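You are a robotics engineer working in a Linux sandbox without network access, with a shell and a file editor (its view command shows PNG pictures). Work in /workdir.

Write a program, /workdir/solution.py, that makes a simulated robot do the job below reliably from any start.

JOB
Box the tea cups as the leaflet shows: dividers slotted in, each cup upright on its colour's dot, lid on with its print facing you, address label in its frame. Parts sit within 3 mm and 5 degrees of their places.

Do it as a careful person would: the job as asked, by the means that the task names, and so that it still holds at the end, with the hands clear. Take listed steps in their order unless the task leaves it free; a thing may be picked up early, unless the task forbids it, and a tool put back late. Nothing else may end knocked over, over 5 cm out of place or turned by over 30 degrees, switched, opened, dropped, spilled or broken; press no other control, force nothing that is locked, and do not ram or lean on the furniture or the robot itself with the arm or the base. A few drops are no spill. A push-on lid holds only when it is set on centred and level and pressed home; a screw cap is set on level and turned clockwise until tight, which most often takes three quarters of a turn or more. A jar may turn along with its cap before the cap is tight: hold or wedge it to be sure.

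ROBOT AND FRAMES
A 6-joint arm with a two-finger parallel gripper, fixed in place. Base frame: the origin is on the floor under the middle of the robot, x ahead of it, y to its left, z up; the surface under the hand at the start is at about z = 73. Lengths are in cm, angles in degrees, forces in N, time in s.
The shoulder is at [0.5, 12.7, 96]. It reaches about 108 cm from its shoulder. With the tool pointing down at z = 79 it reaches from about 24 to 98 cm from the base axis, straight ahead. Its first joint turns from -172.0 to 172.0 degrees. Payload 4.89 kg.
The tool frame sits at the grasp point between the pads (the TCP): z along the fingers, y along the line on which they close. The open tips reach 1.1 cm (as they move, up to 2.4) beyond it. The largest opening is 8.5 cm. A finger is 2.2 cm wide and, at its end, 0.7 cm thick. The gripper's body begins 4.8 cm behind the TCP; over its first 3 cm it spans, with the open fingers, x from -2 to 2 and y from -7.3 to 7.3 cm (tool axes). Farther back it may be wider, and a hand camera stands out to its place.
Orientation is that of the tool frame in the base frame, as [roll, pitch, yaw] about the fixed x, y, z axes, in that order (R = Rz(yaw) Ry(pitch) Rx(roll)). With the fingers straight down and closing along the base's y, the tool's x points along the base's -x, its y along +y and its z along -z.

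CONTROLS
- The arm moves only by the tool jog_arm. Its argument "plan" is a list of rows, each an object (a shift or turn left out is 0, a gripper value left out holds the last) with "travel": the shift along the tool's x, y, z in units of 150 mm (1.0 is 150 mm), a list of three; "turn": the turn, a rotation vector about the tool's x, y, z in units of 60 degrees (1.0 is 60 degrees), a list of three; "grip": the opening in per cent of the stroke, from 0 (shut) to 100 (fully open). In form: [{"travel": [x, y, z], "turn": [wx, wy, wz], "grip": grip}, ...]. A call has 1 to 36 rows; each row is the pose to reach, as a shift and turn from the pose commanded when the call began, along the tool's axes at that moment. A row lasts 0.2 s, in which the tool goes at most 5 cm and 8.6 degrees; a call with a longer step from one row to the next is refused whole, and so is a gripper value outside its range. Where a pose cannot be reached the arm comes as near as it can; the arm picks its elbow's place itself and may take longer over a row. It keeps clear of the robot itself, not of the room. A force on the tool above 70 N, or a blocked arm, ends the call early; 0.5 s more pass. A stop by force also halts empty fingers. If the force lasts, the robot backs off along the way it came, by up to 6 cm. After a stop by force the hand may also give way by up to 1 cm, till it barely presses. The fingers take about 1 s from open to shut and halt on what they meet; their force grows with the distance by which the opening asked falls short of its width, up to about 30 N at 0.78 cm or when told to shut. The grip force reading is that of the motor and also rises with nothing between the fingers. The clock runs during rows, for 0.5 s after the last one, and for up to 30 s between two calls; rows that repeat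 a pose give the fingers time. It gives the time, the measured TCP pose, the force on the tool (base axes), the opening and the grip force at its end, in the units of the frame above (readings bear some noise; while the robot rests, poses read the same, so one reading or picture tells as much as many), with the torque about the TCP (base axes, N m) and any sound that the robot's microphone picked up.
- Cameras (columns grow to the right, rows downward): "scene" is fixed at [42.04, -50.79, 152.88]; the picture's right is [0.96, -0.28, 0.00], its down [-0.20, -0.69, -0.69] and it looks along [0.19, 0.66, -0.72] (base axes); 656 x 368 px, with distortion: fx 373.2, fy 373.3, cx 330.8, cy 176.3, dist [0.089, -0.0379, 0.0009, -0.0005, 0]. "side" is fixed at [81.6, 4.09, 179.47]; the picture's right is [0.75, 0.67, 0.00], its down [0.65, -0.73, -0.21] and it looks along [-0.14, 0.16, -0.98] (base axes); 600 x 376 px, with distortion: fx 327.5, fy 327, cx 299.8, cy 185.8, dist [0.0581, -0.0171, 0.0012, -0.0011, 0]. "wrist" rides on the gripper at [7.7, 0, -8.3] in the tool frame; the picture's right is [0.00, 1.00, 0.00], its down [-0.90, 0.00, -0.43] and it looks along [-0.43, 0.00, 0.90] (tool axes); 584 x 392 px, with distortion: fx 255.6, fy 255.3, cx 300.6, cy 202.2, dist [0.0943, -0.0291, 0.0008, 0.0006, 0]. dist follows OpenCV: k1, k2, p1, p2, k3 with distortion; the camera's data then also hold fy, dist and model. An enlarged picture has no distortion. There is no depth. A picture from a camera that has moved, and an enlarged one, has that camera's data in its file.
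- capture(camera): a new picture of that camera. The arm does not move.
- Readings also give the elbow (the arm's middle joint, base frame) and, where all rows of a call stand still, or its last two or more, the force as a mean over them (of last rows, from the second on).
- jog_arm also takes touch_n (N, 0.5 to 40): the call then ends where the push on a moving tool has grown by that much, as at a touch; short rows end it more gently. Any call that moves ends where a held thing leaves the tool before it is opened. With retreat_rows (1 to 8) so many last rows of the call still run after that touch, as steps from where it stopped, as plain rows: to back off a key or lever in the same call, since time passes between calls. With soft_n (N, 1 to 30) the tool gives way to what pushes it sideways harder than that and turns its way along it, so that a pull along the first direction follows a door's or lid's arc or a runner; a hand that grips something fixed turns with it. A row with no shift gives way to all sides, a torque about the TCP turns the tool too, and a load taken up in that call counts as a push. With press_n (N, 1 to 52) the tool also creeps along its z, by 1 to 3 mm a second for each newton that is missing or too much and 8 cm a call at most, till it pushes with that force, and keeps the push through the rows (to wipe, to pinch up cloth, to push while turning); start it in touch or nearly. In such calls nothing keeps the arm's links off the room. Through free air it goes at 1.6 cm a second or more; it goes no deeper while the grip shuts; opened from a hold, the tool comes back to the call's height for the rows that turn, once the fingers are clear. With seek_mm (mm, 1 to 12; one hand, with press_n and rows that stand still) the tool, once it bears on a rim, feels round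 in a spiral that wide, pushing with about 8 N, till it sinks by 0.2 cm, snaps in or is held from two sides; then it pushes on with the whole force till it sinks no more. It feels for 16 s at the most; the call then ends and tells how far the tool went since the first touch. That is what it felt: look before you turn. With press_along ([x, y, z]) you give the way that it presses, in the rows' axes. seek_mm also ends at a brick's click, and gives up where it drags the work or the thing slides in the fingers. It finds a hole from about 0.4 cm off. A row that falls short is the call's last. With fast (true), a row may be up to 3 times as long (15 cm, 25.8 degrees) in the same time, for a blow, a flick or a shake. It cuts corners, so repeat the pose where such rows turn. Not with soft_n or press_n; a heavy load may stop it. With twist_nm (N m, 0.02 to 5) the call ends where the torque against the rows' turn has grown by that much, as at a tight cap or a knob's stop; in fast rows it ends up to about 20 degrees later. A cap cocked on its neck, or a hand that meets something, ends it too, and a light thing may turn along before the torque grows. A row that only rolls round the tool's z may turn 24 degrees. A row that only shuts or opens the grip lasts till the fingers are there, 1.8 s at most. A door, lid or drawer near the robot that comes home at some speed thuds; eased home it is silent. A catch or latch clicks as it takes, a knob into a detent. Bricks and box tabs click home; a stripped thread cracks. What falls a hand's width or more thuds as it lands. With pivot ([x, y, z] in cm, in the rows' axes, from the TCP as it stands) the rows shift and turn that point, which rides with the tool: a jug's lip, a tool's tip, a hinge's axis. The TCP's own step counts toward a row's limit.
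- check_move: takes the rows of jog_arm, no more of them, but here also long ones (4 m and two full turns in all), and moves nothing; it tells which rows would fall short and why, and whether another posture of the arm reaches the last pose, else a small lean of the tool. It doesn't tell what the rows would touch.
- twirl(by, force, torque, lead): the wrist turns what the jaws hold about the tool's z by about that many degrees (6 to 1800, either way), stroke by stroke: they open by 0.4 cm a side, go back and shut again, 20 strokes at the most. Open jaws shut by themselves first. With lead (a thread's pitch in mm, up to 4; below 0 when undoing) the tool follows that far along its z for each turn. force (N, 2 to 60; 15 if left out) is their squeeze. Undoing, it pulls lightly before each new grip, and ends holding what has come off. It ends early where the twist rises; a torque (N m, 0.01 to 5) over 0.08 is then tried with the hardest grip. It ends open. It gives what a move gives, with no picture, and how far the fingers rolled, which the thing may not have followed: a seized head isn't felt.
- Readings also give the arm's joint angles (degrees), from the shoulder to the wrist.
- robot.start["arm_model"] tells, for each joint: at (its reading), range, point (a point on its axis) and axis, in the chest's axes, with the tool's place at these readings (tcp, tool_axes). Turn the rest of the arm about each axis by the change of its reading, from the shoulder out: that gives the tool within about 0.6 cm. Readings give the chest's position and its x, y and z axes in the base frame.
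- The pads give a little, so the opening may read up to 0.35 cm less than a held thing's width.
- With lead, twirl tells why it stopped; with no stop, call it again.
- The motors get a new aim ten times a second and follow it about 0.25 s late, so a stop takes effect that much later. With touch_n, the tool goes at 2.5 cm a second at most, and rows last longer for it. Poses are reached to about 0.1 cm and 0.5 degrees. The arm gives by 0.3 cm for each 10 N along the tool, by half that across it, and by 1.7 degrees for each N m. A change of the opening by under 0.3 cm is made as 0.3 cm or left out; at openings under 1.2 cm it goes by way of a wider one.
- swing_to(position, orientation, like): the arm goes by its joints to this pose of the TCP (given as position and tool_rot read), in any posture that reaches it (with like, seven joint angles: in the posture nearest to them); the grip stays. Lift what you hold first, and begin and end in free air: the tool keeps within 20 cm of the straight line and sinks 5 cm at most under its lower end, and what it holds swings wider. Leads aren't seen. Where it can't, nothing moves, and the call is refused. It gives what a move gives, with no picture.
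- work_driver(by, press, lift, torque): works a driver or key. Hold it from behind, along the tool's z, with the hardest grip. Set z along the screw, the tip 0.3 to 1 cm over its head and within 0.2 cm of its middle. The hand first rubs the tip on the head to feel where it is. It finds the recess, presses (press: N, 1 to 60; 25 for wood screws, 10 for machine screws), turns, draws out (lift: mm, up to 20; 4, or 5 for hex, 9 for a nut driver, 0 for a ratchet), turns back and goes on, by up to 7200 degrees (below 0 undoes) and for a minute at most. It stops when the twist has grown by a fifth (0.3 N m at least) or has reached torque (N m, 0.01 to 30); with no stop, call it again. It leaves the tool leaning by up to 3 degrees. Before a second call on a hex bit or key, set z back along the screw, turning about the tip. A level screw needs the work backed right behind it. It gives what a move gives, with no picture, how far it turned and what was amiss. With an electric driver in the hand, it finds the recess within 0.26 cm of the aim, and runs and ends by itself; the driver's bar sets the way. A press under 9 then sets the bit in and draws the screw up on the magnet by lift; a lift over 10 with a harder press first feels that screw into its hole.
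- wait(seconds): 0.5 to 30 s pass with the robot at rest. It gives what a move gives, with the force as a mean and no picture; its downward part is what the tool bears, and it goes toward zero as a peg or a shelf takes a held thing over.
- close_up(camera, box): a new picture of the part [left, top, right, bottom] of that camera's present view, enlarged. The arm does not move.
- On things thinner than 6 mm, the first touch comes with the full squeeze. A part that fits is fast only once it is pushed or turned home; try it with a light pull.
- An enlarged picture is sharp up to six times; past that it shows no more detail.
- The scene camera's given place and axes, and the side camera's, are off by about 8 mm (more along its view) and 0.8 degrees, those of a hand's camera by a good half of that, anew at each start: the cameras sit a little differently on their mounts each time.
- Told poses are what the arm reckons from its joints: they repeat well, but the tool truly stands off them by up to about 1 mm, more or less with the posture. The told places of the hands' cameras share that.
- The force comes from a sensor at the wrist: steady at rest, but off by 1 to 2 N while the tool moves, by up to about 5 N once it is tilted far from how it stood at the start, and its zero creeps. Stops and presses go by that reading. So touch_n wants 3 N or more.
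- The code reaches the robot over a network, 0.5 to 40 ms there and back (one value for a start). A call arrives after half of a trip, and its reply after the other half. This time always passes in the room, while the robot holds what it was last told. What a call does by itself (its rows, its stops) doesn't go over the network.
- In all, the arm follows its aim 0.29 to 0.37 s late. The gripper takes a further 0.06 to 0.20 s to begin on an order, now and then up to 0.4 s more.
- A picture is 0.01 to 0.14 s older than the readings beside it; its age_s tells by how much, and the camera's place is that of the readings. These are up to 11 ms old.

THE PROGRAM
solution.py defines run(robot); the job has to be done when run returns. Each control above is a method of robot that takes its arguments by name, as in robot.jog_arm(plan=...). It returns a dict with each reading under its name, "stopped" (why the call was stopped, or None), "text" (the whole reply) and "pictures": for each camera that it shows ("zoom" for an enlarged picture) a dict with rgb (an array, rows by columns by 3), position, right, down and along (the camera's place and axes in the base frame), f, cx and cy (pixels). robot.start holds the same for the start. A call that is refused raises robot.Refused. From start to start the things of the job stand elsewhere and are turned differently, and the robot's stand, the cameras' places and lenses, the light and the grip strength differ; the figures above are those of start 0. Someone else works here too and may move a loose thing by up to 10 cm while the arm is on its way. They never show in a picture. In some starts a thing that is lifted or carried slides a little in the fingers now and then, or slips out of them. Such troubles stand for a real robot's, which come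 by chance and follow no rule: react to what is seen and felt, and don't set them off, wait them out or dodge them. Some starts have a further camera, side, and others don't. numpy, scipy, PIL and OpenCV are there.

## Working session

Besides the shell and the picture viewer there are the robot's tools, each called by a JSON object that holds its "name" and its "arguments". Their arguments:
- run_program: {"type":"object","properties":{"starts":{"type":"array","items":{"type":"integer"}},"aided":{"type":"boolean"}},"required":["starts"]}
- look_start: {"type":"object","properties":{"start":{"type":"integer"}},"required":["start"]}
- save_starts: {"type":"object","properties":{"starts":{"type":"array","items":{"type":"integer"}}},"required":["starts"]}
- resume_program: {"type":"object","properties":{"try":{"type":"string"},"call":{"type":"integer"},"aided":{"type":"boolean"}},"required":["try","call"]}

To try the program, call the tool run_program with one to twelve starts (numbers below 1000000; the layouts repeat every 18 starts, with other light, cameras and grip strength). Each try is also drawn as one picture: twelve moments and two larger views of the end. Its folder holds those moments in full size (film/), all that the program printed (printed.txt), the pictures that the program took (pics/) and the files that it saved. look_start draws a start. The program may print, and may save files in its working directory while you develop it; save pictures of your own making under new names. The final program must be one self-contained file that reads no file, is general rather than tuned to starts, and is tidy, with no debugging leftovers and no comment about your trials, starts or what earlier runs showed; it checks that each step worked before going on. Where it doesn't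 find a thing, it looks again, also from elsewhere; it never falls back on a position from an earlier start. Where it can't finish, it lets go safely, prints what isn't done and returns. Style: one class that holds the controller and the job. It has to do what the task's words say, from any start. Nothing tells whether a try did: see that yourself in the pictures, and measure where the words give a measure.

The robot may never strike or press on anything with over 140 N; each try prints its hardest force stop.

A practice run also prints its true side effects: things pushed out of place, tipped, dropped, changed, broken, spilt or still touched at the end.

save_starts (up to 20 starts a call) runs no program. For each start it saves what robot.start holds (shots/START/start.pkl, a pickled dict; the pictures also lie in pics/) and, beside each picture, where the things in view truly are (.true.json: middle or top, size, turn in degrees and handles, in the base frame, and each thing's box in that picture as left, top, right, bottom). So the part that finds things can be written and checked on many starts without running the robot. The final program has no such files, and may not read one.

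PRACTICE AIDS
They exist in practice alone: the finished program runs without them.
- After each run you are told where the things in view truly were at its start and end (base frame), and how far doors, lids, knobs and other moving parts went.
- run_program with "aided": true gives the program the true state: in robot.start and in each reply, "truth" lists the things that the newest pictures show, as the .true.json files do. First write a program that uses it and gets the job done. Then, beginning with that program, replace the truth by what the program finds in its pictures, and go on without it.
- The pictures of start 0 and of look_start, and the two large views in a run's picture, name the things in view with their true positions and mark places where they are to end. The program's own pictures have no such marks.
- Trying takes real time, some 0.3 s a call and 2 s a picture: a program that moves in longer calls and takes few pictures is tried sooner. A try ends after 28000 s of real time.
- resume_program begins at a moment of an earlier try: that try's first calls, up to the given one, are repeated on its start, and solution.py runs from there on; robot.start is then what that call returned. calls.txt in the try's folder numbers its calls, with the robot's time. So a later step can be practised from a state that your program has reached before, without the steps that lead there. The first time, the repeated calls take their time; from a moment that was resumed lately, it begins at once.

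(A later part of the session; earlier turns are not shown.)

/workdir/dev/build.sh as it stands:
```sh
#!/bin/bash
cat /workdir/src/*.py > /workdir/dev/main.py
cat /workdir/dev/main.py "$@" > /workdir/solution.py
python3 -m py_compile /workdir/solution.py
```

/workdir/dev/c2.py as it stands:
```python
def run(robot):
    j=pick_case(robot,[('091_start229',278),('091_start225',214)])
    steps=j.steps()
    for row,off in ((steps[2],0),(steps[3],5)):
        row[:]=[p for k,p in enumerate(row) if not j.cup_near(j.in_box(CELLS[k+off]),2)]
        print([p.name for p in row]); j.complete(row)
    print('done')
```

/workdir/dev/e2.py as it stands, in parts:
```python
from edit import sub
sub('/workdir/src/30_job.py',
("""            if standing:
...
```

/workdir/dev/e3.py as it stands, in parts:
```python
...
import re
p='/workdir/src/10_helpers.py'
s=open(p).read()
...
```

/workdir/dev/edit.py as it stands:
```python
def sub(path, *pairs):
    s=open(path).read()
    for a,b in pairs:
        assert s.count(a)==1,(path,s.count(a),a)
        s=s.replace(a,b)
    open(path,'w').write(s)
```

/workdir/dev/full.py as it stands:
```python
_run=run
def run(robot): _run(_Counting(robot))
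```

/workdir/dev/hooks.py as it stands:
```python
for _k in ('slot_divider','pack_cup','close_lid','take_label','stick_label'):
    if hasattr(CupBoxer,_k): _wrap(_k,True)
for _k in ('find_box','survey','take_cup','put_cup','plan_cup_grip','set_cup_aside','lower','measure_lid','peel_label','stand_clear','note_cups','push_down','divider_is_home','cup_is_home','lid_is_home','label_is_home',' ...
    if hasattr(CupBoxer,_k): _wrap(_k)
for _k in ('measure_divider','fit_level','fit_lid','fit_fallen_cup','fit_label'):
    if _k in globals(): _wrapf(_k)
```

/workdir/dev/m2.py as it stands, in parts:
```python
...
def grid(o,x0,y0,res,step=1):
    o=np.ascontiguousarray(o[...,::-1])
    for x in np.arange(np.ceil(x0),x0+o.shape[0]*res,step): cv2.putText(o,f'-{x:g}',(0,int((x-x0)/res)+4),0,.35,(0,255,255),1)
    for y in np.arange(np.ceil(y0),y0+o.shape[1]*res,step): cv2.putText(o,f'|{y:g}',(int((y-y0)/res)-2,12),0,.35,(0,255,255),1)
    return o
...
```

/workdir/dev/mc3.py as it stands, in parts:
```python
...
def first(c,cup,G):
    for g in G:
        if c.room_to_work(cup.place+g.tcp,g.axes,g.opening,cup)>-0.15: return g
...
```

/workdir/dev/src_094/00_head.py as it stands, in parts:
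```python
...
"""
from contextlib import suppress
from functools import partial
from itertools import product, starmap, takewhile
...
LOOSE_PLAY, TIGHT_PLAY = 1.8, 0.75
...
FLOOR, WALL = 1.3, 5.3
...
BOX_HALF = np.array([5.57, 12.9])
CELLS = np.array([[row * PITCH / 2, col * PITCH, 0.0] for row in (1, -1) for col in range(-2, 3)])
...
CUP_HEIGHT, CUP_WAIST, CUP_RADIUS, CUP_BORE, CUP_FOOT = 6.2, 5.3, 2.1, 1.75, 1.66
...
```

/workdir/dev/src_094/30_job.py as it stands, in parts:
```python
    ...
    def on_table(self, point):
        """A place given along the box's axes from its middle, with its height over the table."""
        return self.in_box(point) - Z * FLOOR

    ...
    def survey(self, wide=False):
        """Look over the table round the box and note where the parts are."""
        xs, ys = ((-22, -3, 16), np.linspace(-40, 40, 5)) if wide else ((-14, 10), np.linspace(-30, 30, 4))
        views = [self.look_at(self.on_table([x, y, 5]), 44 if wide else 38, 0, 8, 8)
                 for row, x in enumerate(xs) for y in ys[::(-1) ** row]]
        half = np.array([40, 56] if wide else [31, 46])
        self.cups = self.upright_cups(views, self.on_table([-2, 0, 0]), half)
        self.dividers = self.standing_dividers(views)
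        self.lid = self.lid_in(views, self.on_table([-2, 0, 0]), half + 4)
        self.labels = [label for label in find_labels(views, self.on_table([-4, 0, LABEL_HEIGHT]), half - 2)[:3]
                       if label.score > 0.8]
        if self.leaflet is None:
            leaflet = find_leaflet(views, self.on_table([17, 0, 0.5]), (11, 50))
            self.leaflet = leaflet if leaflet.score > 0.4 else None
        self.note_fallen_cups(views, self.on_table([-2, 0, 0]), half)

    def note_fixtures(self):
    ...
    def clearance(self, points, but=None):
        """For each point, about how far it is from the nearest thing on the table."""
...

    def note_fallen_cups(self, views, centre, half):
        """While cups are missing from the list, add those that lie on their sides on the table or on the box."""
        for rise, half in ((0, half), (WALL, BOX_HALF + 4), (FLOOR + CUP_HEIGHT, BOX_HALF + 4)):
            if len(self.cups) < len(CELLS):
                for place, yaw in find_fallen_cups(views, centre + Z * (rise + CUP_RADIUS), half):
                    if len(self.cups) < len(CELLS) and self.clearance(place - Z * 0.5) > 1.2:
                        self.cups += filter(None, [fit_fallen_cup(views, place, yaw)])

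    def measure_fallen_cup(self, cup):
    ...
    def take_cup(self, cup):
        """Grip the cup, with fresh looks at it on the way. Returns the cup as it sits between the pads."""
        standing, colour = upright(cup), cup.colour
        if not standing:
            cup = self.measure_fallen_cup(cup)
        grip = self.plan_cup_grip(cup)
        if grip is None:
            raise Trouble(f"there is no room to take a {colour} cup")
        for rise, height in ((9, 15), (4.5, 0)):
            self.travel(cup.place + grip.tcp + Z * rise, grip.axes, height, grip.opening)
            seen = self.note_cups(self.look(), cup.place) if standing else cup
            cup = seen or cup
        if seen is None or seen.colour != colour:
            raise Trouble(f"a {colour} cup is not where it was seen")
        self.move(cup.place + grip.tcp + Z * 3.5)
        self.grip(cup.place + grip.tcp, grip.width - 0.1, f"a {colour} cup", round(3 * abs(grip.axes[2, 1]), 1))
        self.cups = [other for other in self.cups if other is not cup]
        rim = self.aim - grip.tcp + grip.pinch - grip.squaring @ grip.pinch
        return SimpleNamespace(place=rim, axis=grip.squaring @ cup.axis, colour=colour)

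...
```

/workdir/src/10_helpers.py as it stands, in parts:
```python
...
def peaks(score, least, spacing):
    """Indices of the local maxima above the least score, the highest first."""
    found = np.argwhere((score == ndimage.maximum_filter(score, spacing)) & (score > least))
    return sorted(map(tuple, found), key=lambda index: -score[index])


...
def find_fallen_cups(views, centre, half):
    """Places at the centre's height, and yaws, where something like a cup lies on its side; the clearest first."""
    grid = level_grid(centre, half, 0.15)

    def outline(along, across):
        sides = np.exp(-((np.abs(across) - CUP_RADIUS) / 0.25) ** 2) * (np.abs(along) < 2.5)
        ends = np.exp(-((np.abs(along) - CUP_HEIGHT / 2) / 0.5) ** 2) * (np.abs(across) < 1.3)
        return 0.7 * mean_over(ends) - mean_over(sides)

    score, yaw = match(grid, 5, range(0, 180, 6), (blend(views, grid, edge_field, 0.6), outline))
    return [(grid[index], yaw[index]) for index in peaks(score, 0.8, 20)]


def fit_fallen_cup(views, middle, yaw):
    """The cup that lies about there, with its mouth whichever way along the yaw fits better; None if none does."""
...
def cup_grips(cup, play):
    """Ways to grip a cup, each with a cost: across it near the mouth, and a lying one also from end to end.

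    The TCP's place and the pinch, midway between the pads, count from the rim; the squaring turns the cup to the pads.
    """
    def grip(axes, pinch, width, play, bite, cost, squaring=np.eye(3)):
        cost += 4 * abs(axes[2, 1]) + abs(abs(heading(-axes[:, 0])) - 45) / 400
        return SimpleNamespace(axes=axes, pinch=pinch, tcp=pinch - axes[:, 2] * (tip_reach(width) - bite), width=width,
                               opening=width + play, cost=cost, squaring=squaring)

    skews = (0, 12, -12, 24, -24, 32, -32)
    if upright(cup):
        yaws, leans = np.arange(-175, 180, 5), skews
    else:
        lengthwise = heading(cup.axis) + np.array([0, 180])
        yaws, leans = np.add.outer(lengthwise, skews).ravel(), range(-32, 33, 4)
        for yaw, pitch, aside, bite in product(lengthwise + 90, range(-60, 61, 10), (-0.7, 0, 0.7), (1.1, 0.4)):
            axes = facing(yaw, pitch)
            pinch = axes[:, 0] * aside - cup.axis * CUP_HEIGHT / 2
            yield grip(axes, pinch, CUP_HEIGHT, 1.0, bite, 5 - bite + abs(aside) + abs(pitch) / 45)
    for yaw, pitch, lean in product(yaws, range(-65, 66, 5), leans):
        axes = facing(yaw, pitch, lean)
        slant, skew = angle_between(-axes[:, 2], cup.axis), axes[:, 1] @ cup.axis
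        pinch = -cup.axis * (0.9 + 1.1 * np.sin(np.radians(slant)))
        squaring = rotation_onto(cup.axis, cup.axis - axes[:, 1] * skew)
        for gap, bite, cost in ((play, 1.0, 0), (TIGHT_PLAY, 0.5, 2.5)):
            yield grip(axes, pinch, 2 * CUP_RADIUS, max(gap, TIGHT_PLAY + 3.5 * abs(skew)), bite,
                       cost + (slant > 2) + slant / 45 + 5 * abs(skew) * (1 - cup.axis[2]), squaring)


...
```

```bash
cd /workdir && cat > dev/e4.py <<'E'
from edit import sub
sub('/workdir/src/10_helpers.py',
('''"""Places at the centre's height, and yaws, where something like a cup lies on its side; the clearest first."""''',
 '''"""Places at the centre's height, with yaws and scores, where something like a cup lies on its side."""'''),
("    return [(grid[index], yaw[index]) for index in peaks(score, 0.8, 20)]",
 "    return [SimpleNamespace(place=grid[index], yaw=yaw[index], score=score[index]) for index in peaks(score, 0.7, 20)]"),
('''across it near the mouth, and a lying one also from end to end.''','''across it near the mouth; a lying one also lower, or from end to end.'''),
("""        yaws, leans = np.arange(-175, 180, 5), skews
""","""        yaws, leans, shifts = np.arange(-175, 180, 5), skews, (0,)
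"""),
("""        yaws, leans = np.add.outer(lengthwise, skews).ravel(), range(-32, 33, 4)
""","""        yaws, leans, shifts = np.add.outer(lengthwise, skews).ravel(), range(-32, 33, 4), (0, 1.2, 2.4)
"""),
("""        pinch = -cup.axis * (0.9 + 1.1 * np.sin(np.radians(slant)))
        squaring""","""        depth = 0.9 + 1.1 * np.sin(np.radians(slant))
        squaring"""),
("""        for gap, bite, cost in ((play, 1.0, 0), (TIGHT_PLAY, 0.5, 2.5)):
            yield grip(axes, pinch, 2 * CUP_RADIUS, max(gap, TIGHT_PLAY + 3.5 * abs(skew)), bite,
                       cost + (slant > 2) + slant / 45 + 5 * abs(skew) * (1 - cup.axis[2]), squaring)
""","""        for shift, (gap, bite, cost) in product(shifts, ((play, 1.0, 0), (TIGHT_PLAY, 0.5, 2.5))):
            cost += (slant > 2) + slant / 45 + 5 * abs(skew) * (1 - cup.axis[2]) + shift
            gap = max(gap, TIGHT_PLAY + 3.5 * abs(skew))
            yield grip(axes, -cup.axis * (depth + shift), 2 * CUP_RADIUS, gap, bite, cost, squaring)
"""))
sub('/workdir/src/30_job.py',
("""        for rise, half in ((0, half), (WALL, BOX_HALF + 4), (FLOOR + CUP_HEIGHT, BOX_HALF + 4)):
            if len(self.cups) < len(CELLS):
                for place, yaw in find_fallen_cups(views, centre + Z * (rise + CUP_RADIUS), half):
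                    if len(self.cups) < len(CELLS) and self.clearance(place - Z * 0.5) > 1.2:
                        self.cups += filter(None, [fit_fallen_cup(views, place, yaw)])
""","""        guesses = [guess for rise, half in ((0, half), (WALL, BOX_HALF + 4), (FLOOR + CUP_HEIGHT, BOX_HALF + 4))
                   for guess in find_fallen_cups(views, centre + Z * (rise + CUP_RADIUS), half)]
        for guess in sorted(guesses, key=lambda guess: -guess.score):
            if self.missing_cups() and self.clearance(guess.place - Z * 0.5) > 1.2:
                cup = fit_fallen_cup(views, guess.place, guess.yaw)
                if cup and cup.colour in self.missing_cups():
                    self.cups.append(cup)
"""),
("""    def note_fallen_cups(self""","""    def missing_cups(self):
        \"\"\"The colours of which fewer cups are known than there are dots.\"\"\"
        return Counter(self.dot_colours) - Counter(cup.colour for cup in self.cups)

    def note_fallen_cups(self"""),
("""        self.note_fallen_cups(views, self.on_table([-2, 0, 0]), half)
""","""        if self.missing_cups():
            self.note_fallen_cups(views, self.on_table([-2, 0, 0]), half)
"""),
("""        self.grip(cup.place + grip.tcp, grip.width - 0.1, f"a {colour} cup", round(3 * abs(grip.axes[2, 1]), 1))
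""","""        askew = 3 * max(abs(grip.axes[2, 1]), np.linalg.norm(grip.squaring @ cup.axis - cup.axis))
        self.grip(cup.place + grip.tcp, grip.width - 0.1, f"a {colour} cup", round(askew, 1))
"""))
sub('/workdir/src/00_head.py',("from contextlib import suppress\n","from collections import Counter\nfrom contextlib import suppress\n"))
E
cd dev && python3 e4.py && cd .. && dev/build.sh && python3 dev/lint.py && python3 dev/mc4.py 0 0; cat dev/log.py | head -70
```

```text
unused fn run
unread fields []
no doc __init__ 10
w4.2 o6.4 room 0.66 tilt 40 lean 4 skew -24 5.759289741516113
w4.2 o6.8 room 0.35 tilt 35 lean 32 skew 32 9.6243736743927
Counter()


# ---- debug harness
import pickle, sys, traceback
_n=[0]; _log=open('log.txt','w')
def _f(x):
    if isinstance(x,np.ndarray): return str(np.round(x,2).tolist()) if x.size<=4 else ('R%s'%np.round(Rotation.from_matrix(x).as_euler('xyz',degrees=True)).tolist() if x.shape==(3,3) else 'arr')
    if isinstance(x,(float,np.floating)): return '%.2f'%x
    if isinstance(x,SimpleNamespace): return 'view' if hasattr(x,'rgb') else '{'+' '.join(k+'='+_f(v) for k,v in vars(x).items())+'}'
    if isinstance(x,(list,tuple)): return '['+' '.join(map(_f,x))+']'
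    if callable(x): return 'fn'
    return str(x)
def L(*a): print(*a,file=_log,flush=True)
class _Counting:
    def __init__(s,r,n0=0): s.r=r; s.start=r.start; s.Refused=r.Refused; s.n=n0
    def __getattr__(s,k):
        f=getattr(s.r,k)
        def g(**kw):
            out=f(**kw); s.n+=1
            if k=='jog_arm':
                L('    #%d'%s.n,'t',out['t'],len(kw['plan']),{a:b for a,b in kw.items() if a!='plan'} or '',out['position'],out['tool_rot'],'F',out.get('mean force',out['ft_force']),'M',out['moment'],'o',out['opening'],out['finger_force'],(out['stopped'] or '')[:110],*[l for l in out['text'].split('\n') if any(w in l for w in ('sound','heard','short','thud','click'))])
            return out
        return g
def _wrap(name,save=False):
    f=getattr(CupBoxer,name)
    def g(s,*a,**k):
        L('>',name,*map(_f,a),'#%d'%s.robot.n)
        if save: pickle.dump({k:v for k,v in vars(s).items() if k not in ('robot','views')},open('state%d.pkl'%s.robot.n,'wb'))
        try: out=f(s,*a,**k)
        except Trouble as e:
            L('!!',name,e)
            if not getattr(e,'told',0): print('!!',name,'#%d'%s.robot.n,str(e)[:150]); e.told=1
            raise
        if name.endswith('is_home') and not out: print('!! not home',name,'#%d'%s.robot.n)
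        if out is not None and name not in('survey',): L('<',name,_f(out))
        if name=='survey': [L('   <',_f(x)) for x in s.cups+s.dividers+[s.lid,*s.labels,s.leaflet]]
        if name=='find_box': L('<',_f(s.box),_f(s.box_yaw),s.mount.round(2),s.balance.round(2),s.dot_colours)
        return out
    setattr(CupBoxer,name,g)
def _wrapf(name):
    f=globals()[name]
    def g(*a,**k):
        out=f(*a,**k); L('  =',name,_f(out)); return out
    globals()[name]=g
_look=CupBoxer.look
def look(s,*a,**k):
    v=_look(s,*a,**k); who=sys._getframe(1); 
    while who.f_code.co_name in ('look_at','see_label','<listcomp>','g'): who=who.f_back
    who=who.f_code.co_name; L('  look',who,'#%d'%s.robot.n)
    if who not in ('calibrate','find_box'):
        w=SimpleNamespace(**vars(v)); w.rgb=np.clip(v.rgb,0,255).astype(np.uint8); w.tool=s.pose(); n='v%03d_%s'%(s.robot.n,who)
        pickle.dump(w,open(n+'.pkl','wb'))
    return v
CupBoxer.look=look
exec(open('/workdir/dev/hooks.py').read())
```

```bash
cd /workdir && sed -i "s/pick_case(robot,\[.*\])/pick_case(robot,[('096_start248',382)])/" dev/c2.py && dev/build.sh dev/log.py dev/util.py dev/c2.py && ls runs/096_start248/state*; sed -n '/^> slot_divider.*#10[0-9]/,/#151/p' runs/096_start247/log.txt | cut -c1-150 | head -100
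```

```text
runs/096_start248/state115.pkl
runs/096_start248/state134.pkl
runs/096_start248/state150.pkl
runs/096_start248/state176.pkl
runs/096_start248/state194.pkl
runs/096_start248/state208.pkl
runs/096_start248/state222.pkl
runs/096_start248/state236.pkl
runs/096_start248/state260.pkl
runs/096_start248/state274.pkl
runs/096_start248/state288.pkl
runs/096_start248/state302.pkl
runs/096_start248/state316.pkl
runs/096_start248/state329.pkl
runs/096_start248/state358.pkl
runs/096_start248/state36.pkl
runs/096_start248/state382.pkl
runs/096_start248/state416.pkl
runs/096_start248/state436.pkl
runs/096_start248/state470.pkl
runs/096_start248/state99.pkl
```

{"name": "resume_program", "arguments": {"try": "096_start248", "call": 382}}

```text
start 248: the program ran to its end; ended at 1011 s after 161 calls; force stops 0; side effects: none; picture: runs/097_start248/film.png
truly, at the start (base frame, cm): long divider middle [65.0, 28.0, 75.5], turned -90.0 degrees; short divider middle [77.5, -2.0, 75.5], turned -90.0 degrees; short divider middle [82.0, -2.0, 75.5], turned -90.0 degrees; short divider middle [86.5, -2.0, 75.5], turned -90.0 degrees; short divider middle [91.0, -2.0, 75.5], turned -90.0 degrees; blue tea cup middle [82.9, 59.6, 76.1], turned 71.0 degrees; green tea cup middle [92.9, 51.8, 76.1], turned 72.0 degrees; yellow tea cup middle [60.2, 58.3, 76.1], turned 29.0 degrees; red tea cup middle [69.8, 42.7, 76.1], turned -111.0 degrees; white tea cup middle [59.8, 48.8, 76.1], turned 95.0 degrees; yellow tea cup middle [85.9, 43.6, 76.1], turned -96.0 degrees; red tea cup middle [57.4, 33.2, 76.1], turned -65.0 degrees; white tea cup middle [69.8, 53.0, 76.1], turned 10.0 degrees; blue tea cup middle [81.5, 50.3, 76.1], turned 78.0 degrees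; green tea cup middle [77.2, 39.3, 76.1], turned 17.0 degrees; gift box lid middle [63.2, -5.1, 77.8], turned -88.0 degrees
truly, at the end (base frame, cm): long divider middle [82.5, 22.1, 76.2], turned -90.0 degrees; short divider middle [82.5, 29.4, 76.2], turned 0.0 degrees; short divider middle [82.5, 24.5, 76.2], turned 0.0 degrees; short divider middle [82.5, 14.7, 76.2], turned 0.0 degrees; short divider middle [82.5, 19.6, 76.2], turned 0.0 degrees; blue tea cup middle [80.0, 31.8, 77.3], turned 71.0 degrees; green tea cup middle [80.0, 26.9, 77.3], turned -105.0 degrees; yellow tea cup middle [84.9, 31.9, 77.3], turned 29.0 degrees; red tea cup middle [80.1, 17.1, 77.3], turned -112.0 degrees; white tea cup middle [85.0, 22.1, 77.3], turned 96.0 degrees; yellow tea cup middle [80.1, 22.0, 77.3], turned -96.0 degrees; red tea cup middle [84.9, 27.0, 77.3], turned -67.0 degrees; white tea cup middle [80.1, 12.2, 77.3], turned 13.0 degrees; blue tea cup middle [85.0, 17.0, 77.3], turned 77.0 degrees; green tea cup middle [84.9, 12.2, 77.3], turned 27.0 degrees; gift box lid middle [63.2, -5.1, 77.8], turned -88.0 degrees
[]
['cup 9 (green)']
!! pack_cup #382 no green cup was found
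!! not home cup_is_home #386
done
```

```bash
cd /workdir && grep -v "look survey\|   < {" runs/097_start248/log.txt | cut -c1-210 | grep -v "8.5[0-9] 0\|8.4[0-9] 0" | grep -v "^> lower\|^< lower\|note_cups view\|look " | head -60; echo; awk '/#9[0-9] /,/#151 /' runs/096_start247/log.txt | grep "^[<>!]" | cut -c1-120 | head -70
```

```text
> pack_cup 8 #382
!! pack_cup no green cup was found
> stand_clear #382
> cup_is_home 8 #383
< cup_is_home False
> survey #386
  = fit_fallen_cup None
  = fit_fallen_cup {place=[100.13, 46.07, 75.1] axis=[0.8, -0.6, 0.01] colour=green}
> pack_cup 8 #402
> take_cup {place=[100.13, 46.07, 75.1] axis=[0.8, -0.6, 0.01] colour=green} #402
> measure_fallen_cup {place=[100.13, 46.07, 75.1] axis=[0.8, -0.6, 0.01] colour=green} #402
  = fit_fallen_cup {place=[100.25, 46.14, 75.03] axis=[0.81, -0.59, 0.03] colour=green}
< measure_fallen_cup {place=[100.25, 46.14, 75.03] axis=[0.81, -0.59, 0.03] colour=green}
> plan_cup_grip {place=[100.25, 46.14, 75.03] axis=[0.81, -0.59, 0.03] colour=green} #408
< plan_cup_grip {axes=R[175.0, 40.0, 165.0] pinch=[-3.41, 2.49, -0.11] tcp=[-4.2, 2.59, 0.83] width=4.20 opening=6.36 cost=8.45 squaring=R[-2.0, -1.0, 24.0]}
    #430 t 908.4 12  [96.1, 48.7, 84.88] [174.6, 39.9, 164.6] F [-2.0, -0.5, 0.0] M [0.0, -0.21, 0.07] o 6.43 0.0 
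    #431 t 909.6 3  [96.12, 48.78, 80.32] [174.6, 39.9, 164.6] F [-3.2, -0.4, 0.2] M [-0.01, -0.31, 0.07] o 6.43 0.1 
    #432 t 910.6 2  [96.07, 48.77, 79.34] [174.6, 39.8, 164.7] F [-2.3, -0.6, 0.5] M [0.01, -0.17, 0.06] o 6.43 0.0 
    #433 t 912.7 7 {'touch_n': 5} [96.03, 48.68, 75.88] [174.6, 39.8, 164.7] F [-2.1, -0.6, 0.0] M [0.01, -0.21, 0.08] o 6.43 0.0 
    #434 t 914.5 3  [96.04, 48.69, 75.84] [174.6, 39.9, 164.3] F [-2.48, -0.33, 0.03] M [-0.04, -0.27, 0.05] o 4.04 23.0 
    #435 t 916.4 6  [96.03, 48.69, 76.84] [174.6, 39.8, 164.3] F [-2.5, -0.5, -1.0] M [-0.01, -0.26, 0.06] o 4.04 22.5 
< take_cup {place=[100.94, 47.69, 76.15] axis=[0.98, -0.21, 0.06] colour=green}
> set_cup_aside {place=[100.94, 47.69, 76.15] axis=[0.98, -0.21, 0.06] colour=green} #435
> put_cup {place=[100.94, 47.69, 76.15] axis=[0.98, -0.21, 0.06] colour=green} [73.17, 55.18, 75.25] R[0.0, 0.0, 142.0] #471
    #472 t 925.8 36  [82.46, 50.64, 88.93] [171.5, 18.4, -98.8] F [-1.3, -0.3, -1.6] M [0.08, -0.12, -0.04] o 4.04 22.0 
    #473 t 928.6 11  [75.99, 51.13, 89.01] [174.4, 39.7, -53.3] F [-1.2, -1.0, -1.8] M [0.19, -0.05, -0.1] o 4.04 22.4 
    #474 t 935.0 27 {'touch_n': 4} [76.53, 51.44, 75.82] [174.4, 39.7, -53.4] F [-1.8, -0.8, -0.7] M [0.19, -0.07, -0.11] o 4.04 22.0 stopped in row 27: the force on the tool changed by as much as was asked; th
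    #475 t 936.6 3  [76.52, 51.44, 75.82] [174.4, 39.7, -53.4] F [-1.67, -0.94, -1.02] M [0.17, -0.1, -0.12] o 5.88 0.1 
    #476 t 938.1 4  [76.44, 51.44, 80.28] [174.4, 39.7, -53.4] F [-2.1, -1.1, -1.9] M [0.26, -0.07, -0.16] o 5.88 0.1 
> take_cup {place=[73.17, 55.18, 75.25] axis=[-0.64, 0.76, 0.06] colour=green} #476
> measure_fallen_cup {place=[73.17, 55.18, 75.25] axis=[-0.64, 0.76, 0.06] colour=green} #476
  = fit_fallen_cup {place=[73.19, 56.21, 74.91] axis=[-0.63, 0.78, -0.01] colour=green}
< measure_fallen_cup {place=[73.19, 56.21, 74.91] axis=[-0.63, 0.78, -0.01] colour=green}
> plan_cup_grip {place=[73.19, 56.21, 74.91] axis=[-0.63, 0.78, -0.01] colour=green} #483
< plan_cup_grip {axes=R[180.0, -65.0, -51.0] pinch=[0.86, -1.07, 0.01] tcp=[0.16, -0.2, 0.53] width=4.20 opening=6.00 cost=1.78 squaring=R[0.0, 0.0, -0.0]}
    #520 t 957.4 16  [73.34, 56.02, 84.44] [-179.8, -65.0, -51.5] F [-1.7, -1.6, 0.3] M [0.05, -0.04, 0.31] o 6.04 0.1 
    #521 t 958.6 3  [73.35, 56.01, 79.9] [-179.7, -65.0, -51.6] F [-2.3, -1.8, 1.2] M [0.16, 0.01, 0.38] o 6.04 0.0 
    #522 t 959.6 2  [73.34, 56.02, 78.93] [-179.8, -65.0, -51.5] F [-1.7, -1.7, 0.4] M [0.07, -0.03, 0.31] o 6.04 0.0 
    #523 t 961.7 7 {'touch_n': 5} [73.33, 56.01, 75.47] [-179.8, -65.0, -51.5] F [-1.9, -1.9, 1.5] M [0.21, 0.05, 0.36] o 6.04 0.1 
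    #524 t 963.3 3  [73.32, 56.02, 75.48] [-179.7, -65.0, -51.2] F [-2.18, -1.43, 1.06] M [0.09, 0.0, 0.31] o 4.2 22.4 
< take_cup {place=[73.19, 56.21, 74.91] axis=[-0.63, 0.78, -0.01] colour=green}
> set_cup_aside {place=[73.19, 56.21, 74.91] axis=[-0.63, 0.78, -0.01] colour=green} #524
> put_cup {place=[73.19, 56.21, 74.91] axis=[-0.63, 0.78, -0.01] colour=green} [73.65, 55.81, 79.17] R[91.0, 39.0, 39.0] #524
    #525 t 970.6 33  [74.0, 55.37, 88.0] [179.7, 25.7, -51.1] F [-2.0, -1.1, -1.6] M [0.21, -0.18, -0.12] o 4.2 22.3 
    #526 t 975.2 19 {'touch_n': 4} [73.97, 55.43, 79.03] [179.7, 25.7, -51.0] F [-2.6, -1.1, -0.4] M [0.21, -0.26, -0.12] o 4.2 22.5 stopped in row 19: the force on the tool changed by as much as was asked; the
    #527 t 976.9 3  [73.97, 55.43, 79.03] [179.7, 25.7, -51.0] F [-2.49, -0.96, -0.77] M [0.19, -0.24, -0.11] o 6.0 0.0 
    #528 t 978.3 4  [73.99, 55.4, 83.56] [180.0, 25.6, -51.0] F [-2.3, -0.7, -1.6] M [0.19, -0.22, -0.1] o 6.0 0.0 
> take_cup {place=[73.65, 55.81, 79.17] axis=[-0.0, 0.0, 1.0] colour=green} #528
> plan_cup_grip {place=[73.65, 55.81, 79.17] axis=[-0.0, 0.0, 1.0] colour=green} #528
< plan_cup_grip {axes=R[180.0, 0.0, 135.0] pinch=[0.0, -0.0, -0.9] tcp=[0.0, -0.0, 0.33] width=4.20 opening=6.00 cost=0.00 squaring=R[0.0, 0.0, 0.0]}
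    #529 t 984.1 19  [73.7, 55.72, 88.36] [175.8, -4.2, 174.6] F [-1.5, -0.3, -1.6] M [0.06, -0.18, -0.01] o 6.0 0.0 
    #530 t 986.0 6  [73.67, 55.8, 88.52] [179.9, 0.1, 135.0] F [-1.8, -0.3, 0.0] M [0.01, -0.23, 0.02] o 6.0 0.0 
< note_cups {place=[73.62, 55.79, 79.17] axis=[0.0, 0.0, 1.0] colour=green share=0.94}
    #532 t 987.3 3  [73.62, 55.78, 83.92] [179.9, 0.1, 135.0] F [-1.8, -0.5, -0.2] M [0.06, -0.24, 0.03] o 6.0 0.0 
< note_cups {place=[73.66, 55.81, 79.17] axis=[0.0, 0.0, 1.0] colour=green share=0.65}
    #534 t 988.4 2  [73.64, 55.79, 82.99] [179.9, 0.1, 135.0] F [-2.3, -0.3, -0.7] M [0.03, -0.28, 0.03] o 6.0 0.0 
    #535 t 990.6 7 {'touch_n': 5} [73.63, 55.77, 79.48] [179.9, 0.1, 135.0] F [-1.7, -0.4, -0.6] M [0.02, -0.21, 0.03] o 6.0 0.0 
    #536 t 992.2 3  [73.62, 55.79, 79.5] [179.9, 0.1, 135.0] F [-1.75, -0.36, -0.31] M [0.0, -0.21, 0.02] o 4.15 22.9 
< take_cup {place=[73.66, 55.81, 79.17] axis=[-0.0, -0.0, 1.0] colour=green}
> put_cup {place=[73.66, 55.81, 79.17] axis=[-0.0, -0.0, 1.0] colour=green} [80.04, 26.9, 80.47] R[0.0, 0.0, 0.0] #536

> level_divider [77.5, 27.15, 83.0] R[180.0, 0.0, -90.0] [-5.22, -0.01, -0.0] 2.88 #90
> lower [72.28, 27.14, 82.4] 10 0.20 #91
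< lower 0.25
> lower [77.38, 27.26, 78.85] #96
< lower 2.84
> level_divider [77.5, 27.15, 83.0] R[180.0, 0.0, -90.0] [-5.22, -0.01, -0.0] 2.69 #98
> lower [72.28, 27.14, 82.4] 10 0.20 #99
< lower 0.22
> lower [77.62, 27.04, 78.85] #104
< lower 3.53
> level_divider [77.5, 27.15, 83.0] R[180.0, 0.0, -90.0] [-5.22, -0.01, -0.0] 3.38 #106
> lower [72.28, 27.14, 82.4] 10 0.20 #107
< lower 0.20
> lower [77.5, 27.37, 78.85] #112
< lower 2.41
> level_divider [77.5, 27.15, 83.0] R[180.0, 0.0, -90.0] [-5.22, -0.01, -0.0] 2.26 #114
> lower [72.28, 27.14, 82.4] 10 0.20 #115
< lower 0.19
> lower [77.5, 26.93, 78.85] #120
< lower 3.58
> level_divider [77.5, 27.15, 83.0] R[180.0, 0.0, -90.0] [-5.22, -0.01, -0.0] 3.43 #122
> lower [72.28, 27.14, 82.4] 10 0.20 #123
< lower 0.10
> lower [77.74, 27.15, 78.85] #128
< lower 3.93
> level_divider [77.5, 27.15, 83.0] R[180.0, 0.0, -90.0] [-5.22, -0.01, -0.0] 3.78 #130
> lower [77.26, 27.15, 78.85] #133
< lower 3.91
> level_divider [77.5, 27.15, 83.0] R[180.0, 0.0, -90.0] [-5.22, -0.01, -0.0] 3.76 #135
!! slide_in a divider does not go into its place
!! slot_divider a divider does not go into its place
> stand_clear #135
> slide_in [59.93, 33.06, 78.18] R[-180.0, 0.0, -90.0] 1.00 #136
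> lower [59.93, 33.06, 78.03] #139
< lower 1.21
> lower [59.93, 33.17, 78.03] #144
< lower 1.13
> lower [59.95, 33.17, 78.18] #145
< lower 0.87
> divider_is_home 25.00 [77.5, 27.15, 78.29] 90.13 #149
> push_down [77.49, 34.15, 78.29] 8 #149
> lower [77.49, 34.15, 79.88] 8 0.30 #150
```

```bash
cd /workdir && cat dev/build.sh && wc -l src/*.py && dev/build.sh dev/log.py dev/full.py && ls runs | tail -5
```

```text
#!/bin/bash
cat /workdir/src/*.py > /workdir/dev/main.py
cat /workdir/dev/main.py "$@" > /workdir/solution.py
python3 -m py_compile /workdir/solution.py
   60 src/00_head.py
  667 src/10_helpers.py
  336 src/20_ctrl.py
  531 src/30_job.py
 1594 total
096_start250
096_start251
096_start252
096_start253
097_start248
```

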